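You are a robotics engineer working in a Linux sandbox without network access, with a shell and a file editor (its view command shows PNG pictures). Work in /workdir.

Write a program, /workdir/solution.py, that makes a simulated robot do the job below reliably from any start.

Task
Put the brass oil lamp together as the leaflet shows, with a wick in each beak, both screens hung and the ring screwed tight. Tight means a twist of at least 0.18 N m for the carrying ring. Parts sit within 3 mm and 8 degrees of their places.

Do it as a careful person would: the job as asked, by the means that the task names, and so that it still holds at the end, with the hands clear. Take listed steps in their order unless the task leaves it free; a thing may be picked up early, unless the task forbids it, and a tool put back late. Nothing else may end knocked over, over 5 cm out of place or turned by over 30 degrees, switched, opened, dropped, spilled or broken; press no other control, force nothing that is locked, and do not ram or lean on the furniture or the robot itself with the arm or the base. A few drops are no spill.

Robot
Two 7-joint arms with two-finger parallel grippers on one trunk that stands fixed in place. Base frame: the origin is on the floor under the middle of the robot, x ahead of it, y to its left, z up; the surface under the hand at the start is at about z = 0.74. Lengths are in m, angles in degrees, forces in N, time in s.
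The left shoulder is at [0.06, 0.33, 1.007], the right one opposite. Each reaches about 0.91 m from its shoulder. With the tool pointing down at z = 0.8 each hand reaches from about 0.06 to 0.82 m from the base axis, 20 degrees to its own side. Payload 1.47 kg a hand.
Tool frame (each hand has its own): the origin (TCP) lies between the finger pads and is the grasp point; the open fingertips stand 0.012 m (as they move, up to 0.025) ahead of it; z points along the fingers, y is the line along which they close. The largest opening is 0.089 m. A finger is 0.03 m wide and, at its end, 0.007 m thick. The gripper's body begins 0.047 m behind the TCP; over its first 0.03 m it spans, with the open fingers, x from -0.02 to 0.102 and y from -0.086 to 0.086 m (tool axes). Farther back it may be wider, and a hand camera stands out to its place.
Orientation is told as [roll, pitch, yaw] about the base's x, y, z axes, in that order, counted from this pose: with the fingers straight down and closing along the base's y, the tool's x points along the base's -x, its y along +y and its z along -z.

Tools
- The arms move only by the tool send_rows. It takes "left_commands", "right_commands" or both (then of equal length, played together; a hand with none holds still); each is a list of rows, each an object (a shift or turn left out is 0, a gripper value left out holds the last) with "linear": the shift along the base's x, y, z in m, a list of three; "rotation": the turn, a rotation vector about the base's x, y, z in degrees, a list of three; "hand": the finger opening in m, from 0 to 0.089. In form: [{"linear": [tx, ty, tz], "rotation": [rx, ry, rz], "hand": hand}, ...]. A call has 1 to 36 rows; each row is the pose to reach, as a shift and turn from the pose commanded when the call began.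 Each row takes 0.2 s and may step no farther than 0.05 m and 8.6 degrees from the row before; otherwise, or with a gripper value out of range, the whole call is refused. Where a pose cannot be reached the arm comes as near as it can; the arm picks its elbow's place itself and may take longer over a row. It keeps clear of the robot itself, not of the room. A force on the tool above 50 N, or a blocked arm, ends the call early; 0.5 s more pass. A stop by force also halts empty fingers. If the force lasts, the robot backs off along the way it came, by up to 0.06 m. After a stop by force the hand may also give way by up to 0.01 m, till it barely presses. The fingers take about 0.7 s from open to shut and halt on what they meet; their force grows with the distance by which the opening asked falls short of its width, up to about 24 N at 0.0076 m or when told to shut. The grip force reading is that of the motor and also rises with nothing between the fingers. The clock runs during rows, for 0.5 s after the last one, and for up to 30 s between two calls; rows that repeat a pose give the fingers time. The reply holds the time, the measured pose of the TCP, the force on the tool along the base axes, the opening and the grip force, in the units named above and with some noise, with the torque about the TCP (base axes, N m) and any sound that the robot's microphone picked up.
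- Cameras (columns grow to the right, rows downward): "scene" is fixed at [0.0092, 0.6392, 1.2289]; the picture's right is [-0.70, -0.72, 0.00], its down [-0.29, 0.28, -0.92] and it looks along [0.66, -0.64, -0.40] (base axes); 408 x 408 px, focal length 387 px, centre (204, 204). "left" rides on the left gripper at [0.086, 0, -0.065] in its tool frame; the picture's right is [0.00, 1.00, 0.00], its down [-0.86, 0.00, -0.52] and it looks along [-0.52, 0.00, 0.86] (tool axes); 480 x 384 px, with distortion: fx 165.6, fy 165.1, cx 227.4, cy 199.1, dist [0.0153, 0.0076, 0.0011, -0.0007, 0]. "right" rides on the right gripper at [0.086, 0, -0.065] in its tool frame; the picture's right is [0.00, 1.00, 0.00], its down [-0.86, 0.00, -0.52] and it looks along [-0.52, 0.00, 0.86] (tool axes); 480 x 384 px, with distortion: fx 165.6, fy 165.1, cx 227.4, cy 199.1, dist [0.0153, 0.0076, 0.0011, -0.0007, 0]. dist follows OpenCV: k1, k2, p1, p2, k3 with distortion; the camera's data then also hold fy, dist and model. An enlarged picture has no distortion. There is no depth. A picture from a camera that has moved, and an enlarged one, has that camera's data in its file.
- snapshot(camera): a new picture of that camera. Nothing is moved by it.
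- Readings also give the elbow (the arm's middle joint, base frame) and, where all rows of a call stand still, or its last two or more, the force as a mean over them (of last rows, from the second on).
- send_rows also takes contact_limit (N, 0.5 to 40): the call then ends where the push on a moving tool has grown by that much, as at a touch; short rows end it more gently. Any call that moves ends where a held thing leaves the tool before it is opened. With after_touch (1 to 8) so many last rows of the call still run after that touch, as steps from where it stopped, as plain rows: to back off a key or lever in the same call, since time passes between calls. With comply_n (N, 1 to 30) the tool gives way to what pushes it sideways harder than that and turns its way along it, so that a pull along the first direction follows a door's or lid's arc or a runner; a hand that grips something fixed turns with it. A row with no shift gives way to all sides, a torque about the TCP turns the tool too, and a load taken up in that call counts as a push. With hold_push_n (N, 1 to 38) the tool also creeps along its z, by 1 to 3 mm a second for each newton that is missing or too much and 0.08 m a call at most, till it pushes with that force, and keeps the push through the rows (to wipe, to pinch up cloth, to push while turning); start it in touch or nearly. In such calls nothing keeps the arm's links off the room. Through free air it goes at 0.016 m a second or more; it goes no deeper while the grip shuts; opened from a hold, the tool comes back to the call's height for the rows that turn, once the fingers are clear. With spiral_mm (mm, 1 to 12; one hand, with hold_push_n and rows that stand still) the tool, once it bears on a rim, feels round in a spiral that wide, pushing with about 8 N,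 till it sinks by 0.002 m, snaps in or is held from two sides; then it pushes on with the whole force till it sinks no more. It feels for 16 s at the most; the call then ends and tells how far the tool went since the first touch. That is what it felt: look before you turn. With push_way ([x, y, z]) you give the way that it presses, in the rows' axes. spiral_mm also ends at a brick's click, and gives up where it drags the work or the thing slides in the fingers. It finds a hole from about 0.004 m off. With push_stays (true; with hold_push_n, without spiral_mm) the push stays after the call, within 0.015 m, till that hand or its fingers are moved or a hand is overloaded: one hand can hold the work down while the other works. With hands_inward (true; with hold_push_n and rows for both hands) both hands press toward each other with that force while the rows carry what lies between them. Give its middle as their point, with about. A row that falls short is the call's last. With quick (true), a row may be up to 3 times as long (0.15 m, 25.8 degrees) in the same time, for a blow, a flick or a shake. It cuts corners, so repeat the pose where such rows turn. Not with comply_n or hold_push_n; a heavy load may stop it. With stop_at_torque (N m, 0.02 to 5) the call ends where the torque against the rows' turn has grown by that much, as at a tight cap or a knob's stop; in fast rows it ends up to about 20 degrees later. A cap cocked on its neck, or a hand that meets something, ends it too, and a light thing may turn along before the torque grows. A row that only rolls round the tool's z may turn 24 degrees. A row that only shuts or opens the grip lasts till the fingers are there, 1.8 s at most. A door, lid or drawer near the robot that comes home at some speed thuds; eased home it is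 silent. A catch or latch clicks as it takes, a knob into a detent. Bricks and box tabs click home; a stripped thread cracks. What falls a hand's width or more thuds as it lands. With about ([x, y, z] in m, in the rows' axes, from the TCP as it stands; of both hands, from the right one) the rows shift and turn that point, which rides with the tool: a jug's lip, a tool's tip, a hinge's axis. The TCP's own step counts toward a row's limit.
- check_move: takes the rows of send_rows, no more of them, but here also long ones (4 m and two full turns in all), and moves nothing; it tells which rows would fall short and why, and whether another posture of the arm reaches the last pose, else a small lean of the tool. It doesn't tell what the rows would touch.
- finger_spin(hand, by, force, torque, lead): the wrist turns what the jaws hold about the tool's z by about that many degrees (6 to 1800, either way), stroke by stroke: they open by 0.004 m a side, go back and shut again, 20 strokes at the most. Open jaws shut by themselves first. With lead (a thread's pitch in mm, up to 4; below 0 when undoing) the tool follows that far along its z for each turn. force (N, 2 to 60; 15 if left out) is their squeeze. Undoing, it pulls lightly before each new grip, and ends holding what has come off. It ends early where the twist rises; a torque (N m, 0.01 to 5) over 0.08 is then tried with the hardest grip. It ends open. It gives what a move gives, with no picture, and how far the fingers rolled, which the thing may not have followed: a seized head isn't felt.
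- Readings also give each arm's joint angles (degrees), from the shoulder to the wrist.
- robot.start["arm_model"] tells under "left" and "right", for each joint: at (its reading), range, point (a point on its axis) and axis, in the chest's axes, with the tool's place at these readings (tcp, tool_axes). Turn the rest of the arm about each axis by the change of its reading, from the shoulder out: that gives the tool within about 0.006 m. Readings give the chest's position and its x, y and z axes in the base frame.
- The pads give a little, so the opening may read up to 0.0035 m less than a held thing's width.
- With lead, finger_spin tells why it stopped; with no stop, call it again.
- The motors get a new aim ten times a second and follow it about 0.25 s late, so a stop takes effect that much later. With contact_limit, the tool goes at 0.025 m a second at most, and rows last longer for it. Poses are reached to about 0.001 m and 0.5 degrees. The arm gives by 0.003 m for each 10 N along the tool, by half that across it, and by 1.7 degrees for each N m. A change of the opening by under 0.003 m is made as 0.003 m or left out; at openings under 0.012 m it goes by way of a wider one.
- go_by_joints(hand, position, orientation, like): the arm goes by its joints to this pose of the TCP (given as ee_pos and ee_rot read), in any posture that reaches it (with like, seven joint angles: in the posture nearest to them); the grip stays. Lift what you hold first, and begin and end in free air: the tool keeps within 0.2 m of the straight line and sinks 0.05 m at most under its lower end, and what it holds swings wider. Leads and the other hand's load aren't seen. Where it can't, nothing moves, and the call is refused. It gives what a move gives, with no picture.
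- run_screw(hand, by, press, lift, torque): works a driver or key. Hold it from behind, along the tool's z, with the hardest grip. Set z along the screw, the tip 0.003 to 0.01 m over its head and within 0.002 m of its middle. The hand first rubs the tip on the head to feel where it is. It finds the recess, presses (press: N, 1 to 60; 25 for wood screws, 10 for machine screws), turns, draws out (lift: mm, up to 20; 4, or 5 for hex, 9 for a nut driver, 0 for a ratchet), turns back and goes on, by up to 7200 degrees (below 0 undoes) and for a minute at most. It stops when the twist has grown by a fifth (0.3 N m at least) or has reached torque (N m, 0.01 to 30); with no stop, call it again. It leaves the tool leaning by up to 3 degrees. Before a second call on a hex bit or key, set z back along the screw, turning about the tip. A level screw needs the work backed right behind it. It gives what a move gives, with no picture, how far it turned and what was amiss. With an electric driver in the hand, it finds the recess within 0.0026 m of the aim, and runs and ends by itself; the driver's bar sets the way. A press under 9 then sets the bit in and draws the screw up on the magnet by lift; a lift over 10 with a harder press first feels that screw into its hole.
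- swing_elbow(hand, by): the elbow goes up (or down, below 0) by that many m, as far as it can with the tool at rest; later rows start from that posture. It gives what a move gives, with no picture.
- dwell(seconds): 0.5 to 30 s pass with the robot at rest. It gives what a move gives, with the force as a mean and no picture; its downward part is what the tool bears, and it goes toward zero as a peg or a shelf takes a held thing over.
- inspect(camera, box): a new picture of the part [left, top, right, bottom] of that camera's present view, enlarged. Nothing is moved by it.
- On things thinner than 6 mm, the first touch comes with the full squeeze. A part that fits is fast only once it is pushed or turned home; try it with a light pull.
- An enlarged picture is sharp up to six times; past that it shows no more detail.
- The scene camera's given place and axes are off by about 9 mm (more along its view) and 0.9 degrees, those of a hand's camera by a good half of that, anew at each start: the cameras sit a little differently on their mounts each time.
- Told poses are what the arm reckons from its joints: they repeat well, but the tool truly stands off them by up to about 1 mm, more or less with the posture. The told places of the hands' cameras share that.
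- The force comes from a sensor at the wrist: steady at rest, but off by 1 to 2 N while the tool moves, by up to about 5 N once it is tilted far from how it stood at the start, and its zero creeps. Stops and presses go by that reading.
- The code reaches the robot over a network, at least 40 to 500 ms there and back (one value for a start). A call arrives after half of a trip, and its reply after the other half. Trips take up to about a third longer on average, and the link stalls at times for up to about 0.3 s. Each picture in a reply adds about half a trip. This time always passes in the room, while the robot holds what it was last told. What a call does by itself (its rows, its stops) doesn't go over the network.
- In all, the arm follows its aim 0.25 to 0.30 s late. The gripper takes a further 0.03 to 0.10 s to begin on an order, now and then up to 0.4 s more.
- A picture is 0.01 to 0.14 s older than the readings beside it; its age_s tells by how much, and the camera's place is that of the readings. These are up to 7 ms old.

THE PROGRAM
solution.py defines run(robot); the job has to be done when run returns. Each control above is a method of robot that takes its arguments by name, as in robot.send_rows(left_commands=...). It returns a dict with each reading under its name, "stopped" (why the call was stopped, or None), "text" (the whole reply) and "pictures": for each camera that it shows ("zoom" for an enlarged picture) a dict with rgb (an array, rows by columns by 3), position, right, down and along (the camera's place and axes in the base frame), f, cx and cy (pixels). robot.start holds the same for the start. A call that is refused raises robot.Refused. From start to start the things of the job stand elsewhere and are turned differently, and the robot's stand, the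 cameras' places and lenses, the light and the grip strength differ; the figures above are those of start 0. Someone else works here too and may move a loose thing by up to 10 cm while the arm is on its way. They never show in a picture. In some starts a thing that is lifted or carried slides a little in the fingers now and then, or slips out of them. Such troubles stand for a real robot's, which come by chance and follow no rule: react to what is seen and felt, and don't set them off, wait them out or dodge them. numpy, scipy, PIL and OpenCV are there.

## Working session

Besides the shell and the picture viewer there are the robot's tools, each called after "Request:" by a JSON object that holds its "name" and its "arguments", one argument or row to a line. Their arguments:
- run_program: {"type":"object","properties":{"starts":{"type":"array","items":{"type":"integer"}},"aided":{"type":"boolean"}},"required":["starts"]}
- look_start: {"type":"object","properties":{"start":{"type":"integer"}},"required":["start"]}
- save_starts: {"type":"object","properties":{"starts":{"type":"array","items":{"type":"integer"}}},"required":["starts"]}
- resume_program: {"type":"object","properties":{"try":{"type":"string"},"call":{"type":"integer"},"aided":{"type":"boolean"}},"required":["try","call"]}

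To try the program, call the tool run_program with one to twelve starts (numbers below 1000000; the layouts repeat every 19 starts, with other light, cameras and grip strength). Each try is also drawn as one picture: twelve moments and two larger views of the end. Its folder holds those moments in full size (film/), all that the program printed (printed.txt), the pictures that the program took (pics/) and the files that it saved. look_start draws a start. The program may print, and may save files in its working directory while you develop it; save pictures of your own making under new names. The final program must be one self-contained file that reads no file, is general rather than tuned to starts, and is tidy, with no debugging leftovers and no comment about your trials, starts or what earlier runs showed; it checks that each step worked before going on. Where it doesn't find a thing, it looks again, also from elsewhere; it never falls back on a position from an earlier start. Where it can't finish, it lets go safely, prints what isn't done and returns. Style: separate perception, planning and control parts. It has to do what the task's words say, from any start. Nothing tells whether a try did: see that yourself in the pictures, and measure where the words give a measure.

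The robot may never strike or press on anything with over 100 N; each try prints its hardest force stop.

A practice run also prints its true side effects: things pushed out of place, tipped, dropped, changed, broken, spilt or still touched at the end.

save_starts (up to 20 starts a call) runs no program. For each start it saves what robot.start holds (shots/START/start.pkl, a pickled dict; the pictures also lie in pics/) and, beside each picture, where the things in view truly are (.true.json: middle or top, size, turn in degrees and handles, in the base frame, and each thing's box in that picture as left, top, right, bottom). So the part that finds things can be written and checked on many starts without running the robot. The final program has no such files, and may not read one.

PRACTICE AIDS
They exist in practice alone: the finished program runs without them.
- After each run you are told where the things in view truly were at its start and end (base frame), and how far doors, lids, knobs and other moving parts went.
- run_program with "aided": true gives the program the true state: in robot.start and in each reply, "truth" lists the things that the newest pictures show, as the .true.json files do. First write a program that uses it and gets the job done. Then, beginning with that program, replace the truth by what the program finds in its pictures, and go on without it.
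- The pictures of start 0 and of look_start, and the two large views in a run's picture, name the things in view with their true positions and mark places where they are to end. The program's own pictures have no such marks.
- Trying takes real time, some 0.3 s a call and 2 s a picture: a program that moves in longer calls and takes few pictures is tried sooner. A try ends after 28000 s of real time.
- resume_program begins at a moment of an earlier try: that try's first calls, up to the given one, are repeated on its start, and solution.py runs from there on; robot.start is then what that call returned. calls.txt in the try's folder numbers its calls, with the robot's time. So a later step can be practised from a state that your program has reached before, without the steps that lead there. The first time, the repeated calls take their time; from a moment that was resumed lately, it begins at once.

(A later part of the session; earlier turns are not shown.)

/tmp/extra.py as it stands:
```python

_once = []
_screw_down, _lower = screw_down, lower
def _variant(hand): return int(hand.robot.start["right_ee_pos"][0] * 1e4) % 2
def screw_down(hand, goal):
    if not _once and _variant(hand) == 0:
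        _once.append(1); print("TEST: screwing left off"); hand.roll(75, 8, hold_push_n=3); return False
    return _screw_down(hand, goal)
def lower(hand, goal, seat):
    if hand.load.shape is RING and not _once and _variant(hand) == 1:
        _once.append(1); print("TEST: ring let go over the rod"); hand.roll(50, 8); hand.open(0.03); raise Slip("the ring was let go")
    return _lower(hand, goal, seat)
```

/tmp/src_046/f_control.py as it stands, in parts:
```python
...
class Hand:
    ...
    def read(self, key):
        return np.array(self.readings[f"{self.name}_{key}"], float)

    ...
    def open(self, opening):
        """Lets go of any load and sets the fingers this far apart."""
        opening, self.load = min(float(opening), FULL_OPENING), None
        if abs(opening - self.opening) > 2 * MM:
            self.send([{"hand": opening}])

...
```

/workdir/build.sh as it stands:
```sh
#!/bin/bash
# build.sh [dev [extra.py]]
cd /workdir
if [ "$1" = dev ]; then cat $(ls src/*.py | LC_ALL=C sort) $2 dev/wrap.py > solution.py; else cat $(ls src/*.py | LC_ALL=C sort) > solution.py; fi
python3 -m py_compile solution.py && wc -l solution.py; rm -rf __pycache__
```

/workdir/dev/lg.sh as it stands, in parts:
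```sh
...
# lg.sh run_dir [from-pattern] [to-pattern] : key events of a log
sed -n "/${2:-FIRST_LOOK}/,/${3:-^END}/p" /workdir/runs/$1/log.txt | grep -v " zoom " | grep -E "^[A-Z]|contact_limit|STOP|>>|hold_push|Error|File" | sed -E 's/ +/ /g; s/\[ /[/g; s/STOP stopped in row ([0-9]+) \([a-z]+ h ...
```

```bash
cd /workdir; ./build.sh; wc -l solution.py; diff -rq src /tmp/src_046; grep -c mirages solution.py; awk '{printf "%s:%s%.1f ", $1, substr($4,1,1), $2-p; p=$2}' runs/044_start260/calls.txt | cut -c1-3200; echo; ls runs/048_start260 runs/048_start260/film
```

```text
2722 solution.py
2722 solution.py
4
1:s0.9 2:s1.0 3:g1.7 4:i0.2 5:g1.7 6:i0.2 7:g6.2 8:g1.5 9:i0.2 10:i0.3 11:g2.1 12:i0.2 13:i0.4 14:g4.0 15:i0.3 16:i0.3 17:g1.8 18:i0.2 19:i0.3 20:g2.7 21:g4.3 22:g1.8 23:g1.7 24:i0.2 25:i0.4 26:g2.1 27:i0.2 28:i0.3 29:g3.9 30:i0.3 31:i0.3 32:g1.9 33:i0.2 34:i0.3 35:g27.7 36:s1.4 37:g2.6 38:i0.2 39:s3.2 40:i0.2 41:s3.3 42:s1.4 43:s2.6 44:g1.8 45:s5.7 46:s1.1 47:s1.8 48:i0.2 49:g2.8 50:i0.3 51:s3.1 52:i0.2 53:s3.4 54:s1.4 55:s2.6 56:g2.1 57:s5.5 58:s1.2 59:s2.0 60:i0.2 61:s3.9 62:g2.7 63:i0.2 64:s3.3 65:i0.2 66:s3.4 67:s1.2 68:s8.0 69:s1.8 70:s2.0 71:i0.2 72:g4.2 73:g1.6 74:s1.6 75:s1.4 76:g2.8 77:i0.2 78:s3.1 79:i0.2 80:s3.4 81:s1.3 82:s2.9 83:g2.3 84:g1.3 85:i0.3 86:i0.3 87:s2.2 88:i0.2 89:i0.3 90:s1.8 91:s8.0 92:s5.5 93:s1.2 94:s3.6 95:i0.2 96:i0.3 97:g4.3 98:s1.4 99:s1.4 100:g2.2 101:g3.0 102:i0.3 103:s4.1 104:i0.3 105:s3.5 106:s1.4 107:s2.6 108:g2.9 109:g1.3 110:i0.3 111:i0.3 112:s1.9 113:i0.2 114:i0.3 115:s1.8 116:s2.6 117:s9.9 118:s3.9 119:s12.0 120:s1.2 121:s3.2 122:i0.2 123:i0.3 124:g6.2 125:s1.4 126:s1.3 127:g2.5 128:g1.9 129:i0.2 130:s3.2 131:i0.2 132:s3.3 133:s1.4 134:s2.6 135:g2.1 136:g1.3 137:i0.2 138:i0.4 139:s1.8 140:i0.3 141:i0.3 142:s1.6 143:s8.0 144:s3.0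 145:s1.2 146:s3.0 147:i0.2 148:i0.3 149:g2.3 150:g2.6 151:s1.2 152:i0.2 153:s3.1 154:i0.3 155:s3.3 156:s2.0 157:s2.6 158:g1.6 159:g1.4 160:i0.2 161:i0.3 162:s3.2 163:i0.2 164:i0.4 165:s2.7 166:s5.8 167:s11.9 168:s1.2 169:s2.6 170:i0.2 171:i0.4 172:g5.3 173:s1.2 174:s1.3 175:g2.6 176:i0.2 177:s3.1 178:i0.2 179:s3.4 180:s1.2 181:s2.5 182:g2.8 183:i0.2 184:i0.4 185:s4.1 186:i0.2 187:i0.3 188:s1.8 189:s5.2 190:s1.2 191:s2.1 192:i0.2 193:i0.4 194:g4.8 195:g1.8 196:s1.3 197:s1.4 198:g3.1 199:g1.2 200:i0.2 201:s3.1 202:i0.2 203:s3.4 204:s1.4 205:s2.6 206:g2.1 207:g1.4 208:i0.2 209:i0.4 210:s3.3 211:i0.2 212:i0.3 213:s1.6 214:s5.4 215:s1.2 216:s2.0 217:i0.2 218:i0.4 219:g2.2 220:g2.9 221:i0.3 222:s3.3 223:i0.2 224:s3.3 225:s2.2 226:s2.6 227:g2.1 228:i0.2 229:i0.3 230:s2.9 231:i0.3 232:i0.3 233:s1.8 234:s5.3 235:s1.2 236:s2.0 237:i0.2 238:i0.3 239:g3.5 240:s1.6 241:s1.6 242:g2.8 243:i0.3 244:s3.1 245:i0.2 246:s3.3 247:s1.2 248:s2.6 249:g1.8 250:i0.2 251:i0.4 252:s3.2 253:i0.2 254:i0.3 255:s1.6 256:s5.5 257:s1.2 258:s2.0 259:i0.2 260:i0.4 261:g2.6 262:g2.1 263:s1.2 264:i0.2 265:s3.2 266:i0.2 267:s3.3 268:s1.2 269:s2.6 270:g2.1 271:g1.3 272:i0.2 273:i0.3 274:s2.1 275:i0.2 276:i0.4 277:s1.8 278:s6.0 279:s5.2 280:s1.1 281:s2.2 282:i0.3 283:i0.3 284:g3.1 285:g2.5 286:i0.3 287:s4.1 288:i0.2 289:s3.5 290:s1.4 291:s2.6 292:g3.0 293:g1.5 294:i0.2 295:i0.4 296:s2.8 297:i0.2 298:i0.3 299:s1.9 300:s7.1 301:s1.1 302:s2.1 303:i0.2 304:i0.3 305:g15.1 306:g2.1 307:s1.4 308:i0.2 309:s3.2 310:i0.2 311:s3.3 312:s2.0 313:s2.6 314:g3.3 315:g1.9 316:i0.2 317:i0.3 318:s3.2 319:i0.2 320:i0.3 321:s1.9 322:s5.9 323:s1.5 324:s1.2 325:s1.8 326:i0.3 327:i0.3 328:s4.8 329:g2.2 330:g1.9 331:g1.7 332:g1.7 333:i0.2 334:s4.5 335:i0.3 336:s3.7 337:s1.2 338:s1.6 339:g2.6 340:s5.0 341:s1.2 342:s1.8 343:g3.0 344:s1.5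 345:i0.3 346:g2.6 347:g1.6 348:i0.3 349:g3.7 350:g3.6 351:i0.3 352:g3.1 353:i0.3 354:g7.3 355:g5.8 356:i0.2 357:i0.4 358:g2.2 359:i0.2 360:i0.3 361:g4.1 362:i0.2 363:i0.4 364:g1.8 365:i0.2 366:i0.3 367:g2.8 3

runs/048_start260:
calls.txt
film
film.png
printed.txt
solution.py

runs/048_start260/film:
00_0s.png
01_26s.png
02_79s.png
03_107s.png
04_136s.png
05_174s.png
06_224s.png
07_290s.png
08_360s.png
09_449s.png
10_561s.png
11_662s.png
```

```bash
cd /workdir; grep -v zoom runs/045_start260/log.txt | awk 'NR<=260' | sed 's/ T\[[^]]*\]//; s/stopped in row/row/; s/the force on the tool changed by as much as was asked.*//; s/it sank and bears.*//' | cut -c1-120 | grep -v "joints\|CONFIRM\|SEATED\|LAMP#\|MOUNT" | head -150
```

```text
FIRST_LOOK 
  1 t1 l rows n=1 P[ 438.8  147.8 1089.7] F[ 0.2 -0.3 -0.1] g88.8 
  2 t2 r rows n=1 P[ 431.6 -236.  1089.8] F[-0.1 -0.1 -0.1] g88.8 
STOCK missing []
MAKE_ROOM 
PICK <right grip [0] cost 0.2 at [583.  134.9 778.7] z[-0.2  0.6 -0.8]> 
  36 t70 r rows n=1 P[ 559.  -302.2 1060.6] F[ 0.   0.1 -0.1] g38.0 
  39 t76 r rows n=12 contact_limit=4 P[581.2 135.3 817.3] F[0.4 0.1 0.2] g38.0 
  41 t80 r rows n=12 contact_limit=4 P[581.1 137.2 779. ] F[0.6 0.1 0.4] g38.0 
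  42 t81 r rows n=1 P[581.  136.9 778.8] F[ 0.2 -0.2  0.1] g23.2 
  43 t84 r rows n=9 P[581.4 135.7 864. ] F[ 0.4 -0.3 -1.2] g23.2 
PUT_DOWN <right grip [] cost 0.1 at [644.6 213.2 778.8] z[ 0.2  0.6 -0.8]> 
  45 t91 r rows n=23 contact_limit=3 P[645.4 213.9 778.9] F[ 0.6 -0.5  0.7] g23.2 STOP row 23 (right hand): 
  46 t92 r rows n=1 P[644.7 213.3 779. ] F[ 0.7 -0.4  0.2] g37.5 
  47 t94 r rows n=5 P[644.4 213.2 853.4] F[ 0.4 -0.2 -0.2] g37.5 
PICK <right grip [0] cost 0.0 at [432.  166.9 780.8] z[ 0. -0. -1.]> 
  51 t102 r rows n=12 contact_limit=4 P[430.6 167.3 818.8] F[ 0.1 -0.2 -0.2] g37.5 
  53 t105 r rows n=12 contact_limit=4 P[430.2 167.3 780.2] F[ 0.1  0.  -0.3] g37.5 
  54 t106 r rows n=1 P[430.3 167.4 780.3] F[ 0.2 -0.1 -0.2] g20.7 
  55 t109 r rows n=9 P[430.8 166.7 866.5] F[ 0.2 -0.2 -1.1] g20.7 
PUT_DOWN <right grip [] cost 0.0 at [436.  -82.  780.3] z[ 0.  0. -1.]> 
  57 t116 r rows n=23 contact_limit=3 P[436.9 -81.2 779.9] F[ 0.2 -0.2  0.1] g20.7 STOP row 23 (right hand): 
  58 t118 r rows n=1 P[436.9 -81.2 779.9] F[ 0.1 -0.1 -0.1] g36.3 
  59 t120 r rows n=6 P[435.7 -82.2 855.5] F[ 0.2  0.1 -0.5] g36.3 
SHIFT_FOOT 
PICK <right grip [1] cost 1.0 at [726.4 -42.2 816.9] z[ 0.2  0.7 -0.7]> 
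  61 t124 r rows n=1 P[435.7 -82.2 855.2] F[-0.1 -0.2 -0.1] g22.3 
  64 t131 r rows n=12 contact_limit=4 P[719.3 -59.3 849.7] F[ 0.8 -0.3  0.1] g22.3 
  66 t134 r rows n=12 contact_limit=4 P[725.  -40.5 816.2] F[ 0.4 -0.5  0.2] g22.3 
  67 t136 r rows n=1 P[726.  -40.8 816.4] F[ 3.4 -0.6  0. ] g6.9 
  68 t143 r rows n=36 P[443.9 131.5 814.9] F[ 0.6 -0.8 -5.4] g6.9 
  69 t145 r rows n=1 P[443.7 131.8 815.7] F[ 1.1 -0.5  0. ] g22.3 
  70 t147 r rows n=6 P[431.6  86.8 888.5] F[ 0.8 -0.6 -0.1] g22.3 
PICK <left grip [1] cost 0.0 at [470.7 249.2 790.4] z[-0.6  0.1 -0.8]> 
  74 t155 r rows n=1 P[ 310.2 -380.2 1110. ] F[ 0.5 -0.1  0. ] g88.8 
  75 t156 l rows n=1 P[ 310.2  379.9 1110. ] F[ 0.5  1.9 -0.5] g39.6 
  78 t163 l rows n=11 contact_limit=4 P[472.  249.5 828.7] F[-1.1 -1.   1.1] g39.6 
  80 t166 l rows n=12 contact_limit=4 P[471.6 250.1 790. ] F[-1.1 -1.1  1.1] g39.6 
  81 t168 l rows n=1 P[471.7 250.1 790.2] F[-1.  -1.   1.5] g23.7 
  82 t170 l rows n=9 P[472.4 249.2 875.5] F[-1.2 -1.  -0.3] g23.7 
PUT_ON <left grip [] cost 0.0 at [454.5 134.  830.2] z[-0.5  0.3 -0.8]> 
LOCATE#11 baluster d[-1.   0.2  2. ] r[-0.  0.  0.] s0.60/122 | foot [ 0.  -2.1] 
  87 t176 l rows n=3 P[ 457.3  131.4 1014.3] F[-1.4 -2.3  0.2] g23.7 
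LOCATE#12 baluster d[-0.7 -0.4  1.2] r[-0.  0.  0.] s0.57/126 | foot [-1.   0.9] 
  90 t178 l rows n=2 P[ 456.   131.  1010.1] F[-1.4 -2.2  0.1] g23.7 
  91 t186 l rows n=36 contact_limit=4.5 P[456.1 131.5 913.1] F[-1.1 -2.3 -0.1] g23.7 
  92 t192 l rows n=28 contact_limit=4.5 P[456.4 130.5 830.5] F[-1.4 -2.2  1.4] g23.7 STOP row 24 (left hand): 
  93 t193 l rows n=1 P[456.4 130.6 830.5] F[-1.3 -2.3  1.4] g39.6 
  94 t197 l rows n=14 P[ 456.   130.6 1024.2] F[-1.5 -2.2  1.4] g39.6 
PICK <right grip [0] cost 0.2 at [644.  213.2 778.7] z[ 0.2  0.6 -0.8]> 
  98 t203 l rows n=1 P[ 310.2  380.1 1109.9] F[ 0.7  1.8 -0.6] g88.8 
  99 t204 r rows n=1 P[ 310.3 -380.3 1110. ] F[ 0.2 -0.2 -0.3] g37.5 
  103 t213 r rows n=11 contact_limit=4 P[644.4 212.3 816.8] F[ 0.3 -0.6  0. ] g37.5 
  105 t216 r rows n=12 contact_limit=4 P[644.3 212.8 778.9] F[ 0.5 -0.2  0. ] g37.5 
  106 t218 r rows n=1 P[644.3 212.7 779. ] F[ 0.2 -0.5  0.1] g23.2 
  107 t220 r rows n=9 P[644.  213.8 862.8] F[ 0.5 -0.8 -2.1] g23.2 
PUT_ON <right grip [] cost 0.2 at [442.1 139.3 857. ] z[ 0.5 -0.4 -0.8]> 
LOCATE#16 dish d[ 1.4  0.3 -3.5] r[-0.   0.4 -0. ] s0.99/267 | foot [ 0.7 -2.3] 
  112 t229 r rows n=4 P[443.8 136.1 998.5] F[ 0.2 -0.5 -2.4] g23.2 
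LOCATE#17 dish d[-0.2 -0.4 -0.1] r[0.  0.1 0. ] s1.00/268 | foot [ 1.1 -1.5] 
  115 t232 r rows n=3 P[444.6 135.2 993.9] F[ 0.3 -0.5 -2.6] g23.2 
  116 t235 r rows n=36 contact_limit=4.5 P[445.9 134.9 986.7] F[ 0.8 -0.5 -0.9] g23.2 STOP row 9 (right hand): 
  117 t245 r rows n=2 hold_push_n=5 spiral_mm=2.5 push_way=[0, 0, -1] P[444.1 137.8 925.1] F[ 0.  -0.2 -2.5] g22.1 
  118 t249 r rows n=26 contact_limit=4.5 P[444.2 138.3 856.6] F[ 0.1 -0.3 -0.8] g22.1 STOP row 18 (right hand): 
  119 t256 r rows n=2 hold_push_n=5 spiral_mm=4.5 push_way=[0, 0, -1] P[444.1 138.9 855.6] F[ 0.  -0.6 -1.1] g22.1 STOP 
  120 t257 r rows n=1 P[444.1 138.8 855.6] F[ 0.3 -0.1 -1.2] g38.4 
  121 t260 r rows n=12 P[ 443.9  138.9 1012.8] F[ 0.4 -0.3 -1.5] g38.4 
PICK <left grip [0] cost 0.1 at [418.5  21.3 771.2] z[ 0.   0.6 -0.8]> 
  126 t268 r rows n=1 P[ 309.7 -380.3 1110.1] F[ 0.2 -0.4 -0.2] g88.8 
  127 t269 l rows n=1 P[ 310.  380. 1110.] F[ 0.5  1.9 -0.3] g42.8 
  131 t279 l rows n=11 contact_limit=4 P[418.8  20.6 809.5] F[-0.7 -4.2  0.8] g42.8 
  133 t282 l rows n=12 contact_limit=4 P[418.7  21.9 771.4] F[-0.6 -4.   0.9] g42.8 
  134 t284 l rows n=1 P[418.7  21.7 771.6] F[-0.7 -3.9  1. ] g26.5 
  135 t286 l rows n=9 P[419.   22.  855.9] F[-0.5 -4.2  0.1] g26.5 
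PUT_ON <left grip [] cost 0.1 at [446.8 132.1 869.6] z[-0.1  0.6 -0.8]> 
LOCATE#21 bead d[-0.1 -0.2 -0.3] r[ 0. -0.  0.] s0.99/65 | foot [-0.2  0.5] 
  140 t292 l rows n=4 P[446.8 132.7 994.3] F[-0.7 -4.3  0.4] g26.5 
LOCATE#22 bead d[0.7 0.5 0.2] r[ 0. -0.  0.] s0.98/56 | foot [0.5 0. ] 
  143 t294 l rows n=3 P[447.  132.3 989.8] F[-0.7 -4.2  0.4] g26.5 
  144 t302 l rows n=36 contact_limit=4.5 P[447.  132.8 892.1] F[-0.7 -4.2  0.4] g26.5 
  145 t305 l rows n=16 contact_limit=4.5 P[446.9 132.1 869.6] F[-0.6 -4.3  0.9] g26.5 STOP row 10 (left hand): 
  146 t306 l rows n=1 P[446.9 132.1 869.6] F[-0.8 -4.3  1.2] g42.3 
  147 t310 l rows n=11 P[ 447.1  131.6 1005.6] F[-0.6 -4.2  0.8] g42.3 
PICK <left grip [0] cost 0.0 at [562.8 367.3 783.9] z[-0. -0. -1.]> 
  152 t316 l rows n=1 P[562.9 367.3 869.2] F[-0.1 -0.2  0.2] g68.3 
  154 t320 l rows n=11 contact_limit=4 P[563.  368.5 821.8] F[-0.1  0.1  0. ] g68.3 
  156 t323 l rows n=12 contact_limit=4 P[562.7 368.  784.3] F[-0.2  0.1  0. ] g68.3 
  157 t325 l rows n=1 P[562.8 368.2 784.4] F[-0.2  0.   0.1] g52.0 
  158 t328 l rows n=9 P[562.2 368.3 868.6] F[ 0.   0.  -2.5] g52.0 
PUT_ON <left grip [] cost 0.5 at [446.7 136.2 904.4] z[ 0.  0. -1.]> 
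LOCATE#26 font d[ 0.3 -0.   0.7] r[-0.1  0.1  0.1] s0.93/295 | foot [ 0.  -0.5] 
  163 t333 l rows n=4 P[ 446.8  134.9 1008.3] F[-0.2 -0.1 -2.3] g52.0 
LOCATE#27 font d[-0.3 -0.  -0.1] r[-0.   0.   0.1] s0.90/288 | foot [-0.1  0. ] 
  166 t336 l rows n=3 P[ 447.4  136.4 1002.8] F[-0.1 -0.2 -2.4] g52.0 
  167 t344 l rows n=36 contact_limit=4.5 P[447.3 135.8 908.4] F[-0.1  0.1 -2.3] g52.0 
  168 t345 l rows n=3 contact_limit=4.5 P[447.3 136.5 904.6] F[ 0.4 -0.6 -1.8] g52.0 
  169 t346 l rows n=1 P[447.3 136.4 904.8] F[0.  0.1 0.2] g68.8 
  170 t349 l rows n=9 P[ 447.2  136.4 1021.1] F[-0.2  0.  -0.1] g68.8 
PICK <left grip [0] cost 0.0 at [ 525.9 -101.4  779.2] z[-0. -0. -1.]> 
  173 t354 l rows n=1 P[ 447.2  136.5 1020.7] F[-0.1  0.  -0.1] g27.1 
  176 t361 l rows n=12 contact_limit=4 P[ 526.8 -103.1  817.6] F[ 0.  -0.1  0.3] g27.1 
  178 t365 l rows n=13 contact_limit=4 P[ 526.9 -101.1  779.8] F[-0.2 -0.1  0.3] g27.1 
  179 t367 l rows n=1 P[ 527.  -101.2  780.1] F[-0.1  0.   0.5] g11.5 
  180 t369 l rows n=9 P[ 527.  -101.9  863.8] F[-0.2  0.1 -0.1] g11.5 
PUT_ON <left grip [] cost 0.0 at [408.9 168.4 916.5] z[-0. -0. -1.]> 
LOCATE#31 holder d[ 0.1 -0.3 -0.3] r[ 0. -0.  0.] s0.88/25 | foot [0.  0.2] | font 0.6 
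  185 t377 l rows n=10 P[408.1 168.6 941.6] F[0.  0.1 0.2] g11.5 
LOCATE#32 holder d[-0.2  0.  -0.3] r[-0. -0.  0.] s0.97/17 | foot [0.2 0.2] | font -0.2 
  188 t380 l rows n=3 P[408.7 167.6 936.4] F[-0.3  0.1  0. ] g11.5 
  189 t385 l rows n=27 contact_limit=4.5 P[408.5 167.9 914.5] F[-0.1  0.2  0.8] g11.5 STOP row 23 (left hand): 
  190 t386 l rows n=1 P[408.5 167.9 914.5] F[0.1 0.2 0.2] g27.6 
  191 t389 l rows n=6 P[408.3 168.3 980.8] F[-0.2  0.   0.1] g27.6 
PICK <right grip [0] cost 0.0 at [ 699.2 -162.6  779.2] z[-0. -0. -1.]> 
  195 t397 l rows n=1 P[ 310.3  379.9 1109.5] F[ 0.6  1.6 -0.4] g88.8 
  196 t398 r rows n=1 P[ 309.9 -379.8 1110. ] F[ 0.2 -0.6 -0.5] g28.1 
  199 t406 r rows n=12 contact_limit=4 P[ 698.5 -161.1  817.8] F[-0.1 -0.6 -0.5] g28.1 
  201 t410 r rows n=13 contact_limit=4 P[ 697.  -161.9  779. ] F[ 0.  -0.2 -0.2] g28.1 
  202 t411 r rows n=1 P[ 697.2 -162.   780.5] F[-0.3 -0.4  2.2] g12.0 
  203 t414 r rows n=9 P[ 697.9 -162.5  862.7] F[-0.1 -0.3 -0.6] g12.0 
PUT_ON <right grip [] cost 0.0 at [415.4  97.  916.9] z[ 0.  0. -1.]> 
LOCATE#36 holder d[ 1.1  0.  -0.6] r[-0.  0. -0.] s0.70/26 | foot [-1.5  0. ] | font 0.1 
  207 t421 r rows n=10 P[412.   96.5 941.5] F[-0.1 -0.4 -0.5] g12.0 
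LOCATE#37 holder d[ 0.1 -0.  -0.6] r[-0.  0. -0.] s0.89/20 | foot [ 0.1 -0.5] | font -0.1 
  210 t424 r rows n=3 P[413.2  95.1 936.6] F[ 0.1 -0.3 -0.6] g12.0 
  211 t430 r rows n=27 contact_limit=4.5 P[413.6  95.3 914.9] F[ 0.  -0.3  0.4] g12.0 STOP row 24 (right hand): 
  212 t431 r rows n=1 P[413.6  95.3 914.7] F[-0.1 -0.2 -0.2] g27.6 
  213 t433 r rows n=6 P[413.4  95.7 982.1] F[ 0.  -0.4 -0.5] g27.6 
PICK <left grip [0] cost 0.0 at [489.1  -8.1 779.2] z[-0.  0. -1.]> 
  217 t440 r rows n=1 P[ 310.1 -379.8 1110.4] F[-0.3 -0.5 -0.1] g88.8 
  218 t441 l rows n=1 P[ 310.1  380.  1109.5] F[ 0.4  1.8 -0.5] g28.1 
  222 t450 l rows n=12 contact_limit=4 P[489.8  -8.5 817.3] F[-0.1  0.1  0.1] g28.1 
  224 t454 l rows n=12 contact_limit=4 P[490.3  -9.  779.3] F[-0.1 -0.2  0.1] g28.1 
  225 t455 l rows n=1 P[490.4  -9.1 779.5] F[-0.2  0.   0.1] g11.5 
  226 t458 l rows n=9 P[489.8  -8.7 864.6] F[-0.4  0.1 -0.4] g11.5 
PUT_ON <left grip [] cost 0.0 at [486.4 105.7 915.9] z[-0.  0. -1.]> 
LOCATE#41 holder d[ 0.2 -0.  -0. ] r[ 0.  0. -0.] s1.00/12 | foot [ 1.8 -0.3] | font -0.3 
  230 t463 l rows n=10 P[487.3 105.  940.5] F[-0.2  0.   0. ] g11.5 
LOCATE#42 holder d[ 0.1 -0.1 -0.6] r[ 0.  0. -0.] s0.70/10 | foot [-0.2 -0.1] | font -0.3 
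  233 t465 l rows n=2 P[487.3 105.1 936.8] F[-0.2  0.1 -0.1] g11.5 
  234 t471 l rows n=28 contact_limit=4.5 P[488.  105.1 914.2] F[-0.1  0.3  0.7] g11.5 STOP row 24 (left hand): 
  235 t472 l rows n=1 P[487.9 105.1 914.2] F[0.  0.1 0.1] g27.6 
  236 t474 l rows n=6 P[487.7 105.3 980.9] F[-0.1  0.2 -0.2] g27.6 
PICK <left grip [0] cost 0.0 at [ 475.8 -157.6  779.2] z[-0. -0. -1.]> 
  241 t481 l rows n=12 contact_limit=4 P[ 477.5 -156.3  818.2] F[-0.2  0.   0.2] g27.6 
  243 t485 l rows n=13 contact_limit=4 P[ 477.  -158.3  778.9] F[-0.2  0.   0.2] g27.6 
  244 t486 l rows n=1 P[ 477.5 -158.1  779.3] F[-0.3 -0.1  0.6] g11.5 
  245 t489 l rows n=9 P[ 476.4 -157.5  863.4] F[-0.1  0.1 -0.2] g11.5 
PUT_ON <left grip [] cost 0.0 at [478.5 176.2 915.7] z[ 0. -0. -1.]> 
LOCATE#46 holder d[ 1.   0.3 -0.3] r[-0.  0. -0.] s1.00/12 | foot [-0.3  0.6] | font -0.3 
  250 t497 l rows n=9 P[478.5 177.3 941.4] F[-0.1 -0.1  0. ] g11.5 
```

```bash
cd /workdir; python - <<'E'
import re,glob,collections,numpy as np
S=collections.defaultdict(list)
for f in sorted(glob.glob('runs/03[3-9]_*/log.txt')+glob.glob('runs/04[0-5]_*/log.txt')):
    T=open(f).read().split('\n'); cur=None
    for i,l in enumerate(T):
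        if m:=re.match(r'LOCATE#(\d+) (\w+)',l): cur=m[2]; top=float(re.search(r' P\[([^\]]*)\]',T[i+1])[1].split()[2]) if ' P[' in T[i+1] else None
        if 'spiral_mm' in l and top:
            z=float(re.search(r' P\[([^\]]*)\]',T[i-1])[1].split()[2]); S[cur].append(round(top-z))
for k,v in S.items(): print(k,sorted(v))
E
grep -n "^FONT\|^BALUSTER\|^DISH\|^BEAD\|^COVER\|^FOOT" -A3 src/b_shapes.py | cut -c1-140 | head -40; cp solution.py /tmp/solution_046.py; cat > solution.py <<'E'
def run(robot):
    print("\n".join(l for l in robot.start["text"].split("\n") if not l.startswith(("chest",)))[:1800])
E
```

```text
baluster [8, 27, 27, 28, 28, 28, 28, 28, 29, 29, 29, 45, 49, 50, 50, 53, 56, 60, 63, 64, 65, 69, 71, 72, 74, 74, 79, 81, 82, 82, 84, 87, 97, 105, 108, 108, 110, 110, 114, 114, 117, 118, 122, 124, 126, 128, 128, 128, 129, 130, 141, 150, 161, 166, 168, 174, 176]
dish [6, 6, 6, 6, 6, 6, 6, 7, 7, 7, 7, 7, 7, 8, 8, 8, 9, 9, 10, 10, 10, 10, 10, 11, 11, 11, 11, 12, 12, 17, 19, 20, 20, 22, 22, 22, 22, 24, 24, 24, 24, 25, 25, 25, 26, 27, 31, 35, 35, 39, 41, 41, 41, 42, 44, 45, 46, 49, 49, 52, 52, 55, 105, 105, 106, 109, 119, 122, 128, 130, 131, 137, 137, 137, 137, 137, 137, 137, 137, 137, 138, 138, 138]
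bead [18, 18, 25, 26, 26, 26, 26, 26, 27, 28, 37, 38, 44, 52, 52, 57, 63, 86, 89, 103, 105, 112, 113, 115, 115]
screen [12, 14, 14, 14, 15, 15, 15, 16, 16, 16, 16, 16, 16, 17, 18, 18, 18, 18, 19, 19, 20, 20, 21, 22, 22, 23, 23, 24, 24, 24, 24, 24, 25, 27, 27, 27, 28]
font [23, 25, 25, 26, 26, 26, 27, 27, 42, 43, 43, 43, 44, 44, 44, 44, 44, 44, 44, 45, 47, 55, 60, 94, 96, 97]
arm [12, 13, 24, 24, 24, 24, 24, 24, 24, 24, 24, 24, 25, 25, 25, 25, 25, 25, 25, 25, 25, 26, 26, 40]
ring [10, 10, 10, 11, 11, 11, 11, 11, 11, 11, 11, 11, 11, 11, 11, 11, 11, 11, 12, 12, 12, 12, 12, 12, 12, 12, 12, 12, 12, 12, 12, 12, 12, 13, 13, 18, 18]
holder [10, 11, 11, 12, 12, 12, 12, 12, 13, 13, 13, 13, 13, 13, 13, 13, 13, 13, 14, 14, 14, 14, 16]
cover [26, 27, 28, 36, 45, 48, 48, 50, 53, 55]
85:FOOT = Shape("foot", BRASS, [
86-    lathe((61.7, 0), (61.7, 5), (32, 14), sides=48), lathe((32, 14), (20.4, 22), sides=32), lathe((20.4, 22), (12, 30)),
87-    lathe((12, 30), (10.4, 35)), lathe((10.4, 35), (13.6, 40)),
88-    *(lathe((3.4, z), (3.4, z + 31), sides=16) for z in range(40, 195, 31)),
--
90:BALUSTER = Shape("baluster", BRASS, [
91-    lathe((12.6, 0), (10.4, 3)), lathe((10.4, 3), (15.2, 8), (16.7, 12), (14, 18), (8.4, 27)),
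92-    lathe((8.4, 27), (9.1, 32)), lathe((9.1, 32), (12, 38))])
93:DISH = Shape("drip dish", BRASS, [
94-    *around([lathe((0, 0), (0, 4), (20, 0), (40, 3), (59.8, 9.2), sides=48)[np.arange(240) % 48 < 7]], 8),
95-    lathe((9, 4), (9, 18)), lathe((9, 18), (11, 20))])
96:BEAD = Shape("bead", BRASS, [lathe((9.9, 0), (12, 4), (13.2, 8), (13.2, 12), (12, 16), (9.9, 20))])
97:FONT = Shape("oil font", BRASS, [
98-    lathe((13.8, 0), (13.8, 6)), lathe((13, 4), (21.6, 10), (25.5, 16), (27, 22), (27, 30), sides=32),
99-    *around([np.vstack([block([22], (-7.2, 7.2), (10.5, 27)), block([44], (-4.4, 4.4), (16, 27))]),
100-             lathe((7.8, 14), (7.8, 30), at=(50, 0, 0))], 4)], order=4)
--
105:COVER = Shape("cover", BRASS, [
106-    lathe((27, 0), (27, 3), (21.3, 7), (14.8, 11), (8, 14), sides=32),
107-    lathe((8.9, 13), (8.9, 24)), lathe((8.9, 24), (10.6, 26))])
108-ARM = Shape("screen arm", BRASS, [
```

Request:
{"name": "resume_program", "arguments": {
  "try": "044_start260",
  "call": 166
}}

```text
start 260: the program ran to its end; ended at 347 s after 0 calls; force stops 1, the hardest at 50 N; side effects: ol font is still touched; picture: runs/049_start260/film.png
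truly, at the start (base frame, m): lamp foot middle [0.728, -0.033, 0.844], turned 2.0 degrees; lamp baluster middle [0.46, 0.252, 0.759], turned 131.0 degrees; drip dish middle [0.581, 0.141, 0.75], turned -20.0 degrees; brass bead middle [0.419, 0.026, 0.75], turned 141.0 degrees; oil font middle [0.562, 0.368, 0.755], turned -115.0 degrees; wick holder middle [0.699, -0.162, 0.757], turned 161.0 degrees; wick holder middle [0.489, -0.008, 0.757], turned 73.0 degrees; wick holder middle [0.526, -0.101, 0.757], turned 39.0 degrees; wick holder middle [0.476, -0.157, 0.757], turned -149.0 degrees; domed cover middle [0.432, 0.168, 0.753], turned 20.0 degrees; screen arm middle [0.461, -0.497, 0.751], turned 172.0 degrees; lamp screen middle [0.542, -0.033, 0.746], turned -51.0 degrees; lamp screen middle [0.703, -0.447, 0.758], turned -61.0 degrees; carrying ring middle [0.735, -0.229, 0.748], turned 72.0 degrees; wick stand middle [0.422, -0.3, 0.753], turned -90.0 degrees; screen rest middle [0.637, -0.25, 0.772], turned -90.0 degrees
truly, at the end (base frame, m): lamp foot middle [0.446, 0.136, 0.844], turned 0.0 degrees; lamp baluster middle [0.446, 0.136, 0.799], turned 126.0 degrees; drip dish middle [0.446, 0.136, 0.828], turned 27.0 degrees; brass bead middle [0.446, 0.135, 0.848], turned 145.0 degrees; oil font middle [0.446, 0.136, 0.94], turned -129.0 degrees; wick holder middle [0.699, -0.162, 0.757], turned 161.0 degrees; wick holder middle [0.489, -0.008, 0.757], turned 73.0 degrees; wick holder middle [0.526, -0.101, 0.757], turned 39.0 degrees; wick holder middle [0.476, -0.157, 0.757], turned -149.0 degrees; domed cover middle [0.437, -0.081, 0.753], turned -9.0 degrees; screen arm middle [0.461, -0.497, 0.751], turned 172.0 degrees; lamp screen middle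 [0.542, -0.033, 0.746], turned -51.0 degrees; lamp screen middle [0.703, -0.447, 0.758], turned -61.0 degrees; carrying ring middle [0.735, -0.229, 0.748], turned 72.0 degrees; wick stand middle [0.422, -0.3, 0.753], turned -90.0 degrees
time: 347.3
left_ee_pos: [0.4469, 0.1358, 0.9688]
left_ee_rot: [-0.1, -0.1, -174.6]
left_ft_force: [0.4, 0.2, -2.4]
left_wrist_torque: [0.01, -0.04, 0.0]
left_finger_gap: 0.052
left_grip_force: 24.0
left_joint angles: [26.2, -6.7, 0.4, 124.1, 0.0, 62.8, 32.1]
left_elbow: [0.076, 0.322, 1.3041]
right_ee_pos: [0.31, -0.3798, 1.1101]
right_ee_rot: [-0.1, -15.0, 75.3]
right_ft_force: [-0.2, -0.4, 0.1]
right_wrist_torque: [0.05, -0.02, 0.0]
right_finger_gap: 0.0888
right_grip_force: 0.0
right_joint angles: [-26.1, -41.8, 0.1, 129.4, 14.8, 95.1, 79.7]
right_elbow: [-0.0801, -0.2611, 1.2599]
left joints allow a turn about the tool's z of: [210.0, -140.0]
stops so far: 1, the hardest at 50 N
stopped in row 25 (left hand): the force on the tool changed by as much as was asked; the commanded pose now lies on the row's line, as far along as the tool got
```

```bash
cd /workdir; cp /tmp/solution_046.py solution.py
```

```text
(no output)
```

```bash
cd /workdir; cat > solution.py <<'E'
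def run(robot):
    print("\n".join(l for l in robot.start["text"].split("\n") if l.startswith(("time", "left_ee_pos", "stop"))), "| end")
E
python - <<'E'
import re,glob
for f in sorted(glob.glob('/workdir/runs/04[0-5]_*/log.txt')):
    T=open(f).read().split('\n'); cur=None
    for i,l in enumerate(T):
        if m:=re.match(r'LOCATE#(\d+) (\w+)',l): cur=m[2]
        if 'spiral_mm' in l and cur=='font': print(f[14:26],re.sub(r'T\[.*STOP stopped in','',T[i-1])[:110])
E
```

```text
040_start226   152 t330 l rows n=36 contact_limit=4.5 P[476.1  -0.7 958.5] F[ 0.2  0.4 -2. ]  row 27 (left hand): the force
041_start218   177 t334 l rows n=36 contact_limit=4.5 P[451.  -78.3 959.5] F[-0.6 -1.4 -2.6]  row 27 (left hand): the force
041_start222   192 t379 l rows n=36 contact_limit=4.5 P[445.1 139.7 975.1] F[ 0.7 -1.7 -2.4]  row 23 (left hand): the force
042_start225   152 t310 l rows n=36 contact_limit=4.5 P[417.3 -50.5 909.4] F[ 1.   0.8 -2.7]  row 36 (left hand): the force
042_start227   182 t333 l rows n=36 contact_limit=4.5 P[486.9   1.1 958.2] F[ 0.3  0.3 -2.1]  row 28 (left hand): the force
042_start229   152 t300 r rows n=36 contact_limit=4.5 P[ 373.7 -105.7  959. ] F[ 0.6  1.9 -2.2]  row 27 (right hand): the f
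042_start230   156 t346 l rows n=36 contact_limit=4.5 P[500.3  10.7 949.4] F[ 1.3  1.2 -2.4]  row 30 (left hand): the force
042_start234   201 t393 r rows n=4 contact_limit=4.5 P[362.7 -80.6 906.5] F[-0.5 -0.1 -2.2]  row 4 (right hand): the force 
042_start234   203 t411 r rows n=3 contact_limit=4.5 P[362.1 -81.  906.4] F[2.2 4.7 6. ] T[ 7. -6.  1.] g52.2 
043_start243   123 t240 l rows n=36 contact_limit=4.5 P[ 347.1 -142.5  977.8] F[ 0.   0.3 -2.7]  row 24 (left hand): the fo
043_start248   151 t338 r rows n=36 contact_limit=4.5 P[ 371.  -104.1  958.4] F[-0.6 -0.1 -2. ]  row 28 (right hand): the f
045_start251   130 t244 l rows n=36 contact_limit=4.5 P[415.3 -89.3 957.8] F[-0.1 -0.4 -2.6]  row 27 (left hand): the force
045_start254   186 t381 l rows n=36 contact_limit=4.5 P[501.9   9.1 958.4] F[-0.1  0.6 -1.7]  row 27 (left hand): the force
```

Request:
{"name": "resume_program", "arguments": {
  "try": "044_start260",
  "call": 165
}}

```text
start 260: the program ran to its end; ended at 342 s after 0 calls; force stops 1, the hardest at 50 N; side effects: ol font is still touched; picture: runs/050_start260/film.png
truly, at the start (base frame, m): lamp foot middle [0.728, -0.033, 0.844], turned 2.0 degrees; lamp baluster middle [0.46, 0.252, 0.759], turned 131.0 degrees; drip dish middle [0.581, 0.141, 0.75], turned -20.0 degrees; brass bead middle [0.419, 0.026, 0.75], turned 141.0 degrees; oil font middle [0.562, 0.368, 0.755], turned -115.0 degrees; wick holder middle [0.699, -0.162, 0.757], turned 161.0 degrees; wick holder middle [0.489, -0.008, 0.757], turned 73.0 degrees; wick holder middle [0.526, -0.101, 0.757], turned 39.0 degrees; wick holder middle [0.476, -0.157, 0.757], turned -149.0 degrees; domed cover middle [0.432, 0.168, 0.753], turned 20.0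 degrees; screen arm middle [0.461, -0.497, 0.751], turned 172.0 degrees; lamp screen middle [0.542, -0.033, 0.746], turned -51.0 degrees; lamp screen middle [0.703, -0.447, 0.758], turned -61.0 degrees; carrying ring middle [0.735, -0.229, 0.748], turned 72.0 degrees; wick stand middle [0.422, -0.3, 0.753], turned -90.0 degrees; screen rest middle [0.637, -0.25, 0.772], turned -90.0 degrees
truly, at the end (base frame, m): lamp foot middle [0.446, 0.136, 0.844], turned 0.0 degrees; lamp baluster middle [0.446, 0.136, 0.799], turned 126.0 degrees; drip dish middle [0.446, 0.136, 0.828], turned 27.0 degrees; brass bead middle [0.446, 0.135, 0.848], turned 145.0 degrees; oil font middle [0.446, 0.135, 0.974], turned -130.0 degrees; wick holder middle [0.699, -0.162, 0.757], turned 161.0 degrees; wick holder middle [0.489, -0.008, 0.757], turned 73.0 degrees; wick holder middle [0.526, -0.101, 0.757], turned 39.0 degrees; wick holder middle [0.476, -0.157, 0.757], turned -149.0 degrees; domed cover middle [0.437, -0.081, 0.753], turned -9.0 degrees; screen arm middle [0.461, -0.497, 0.751], turned 172.0 degrees; lamp screen middle [0.542, -0.033, 0.746], turned -51.0 degrees; lamp screen middle [0.703, -0.447, 0.758], turned -61.0 degrees; carrying ring middle [0.735, -0.229, 0.748], turned 72.0 degrees; wick stand middle [0.422, -0.3, 0.753], turned -90.0 degrees
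time: 341.5
left_ee_pos: [0.4471, 0.1349, 1.0023]
stops so far: 1, the hardest at 50 N | end
```

```bash
cd /workdir; cp /tmp/solution_046.py solution.py
```

```text
(no output)
```

```bash
cd /workdir; cmp solution.py /tmp/solution_046.py && echo same; diff -rq src /tmp/src_046; ls runs | tail -4
```

```text
same
047_start260
048_start260
049_start260
050_start260
```

```bash
cd /workdir; python -m py_compile solution.py && echo compiled; awk 'length>120' solution.py | wc -l; grep -n "open(\"\|pickle\|truth\|_say" solution.py | head; python -c "import solution; print('imported')"
```

```text
compiled
0
imported
```

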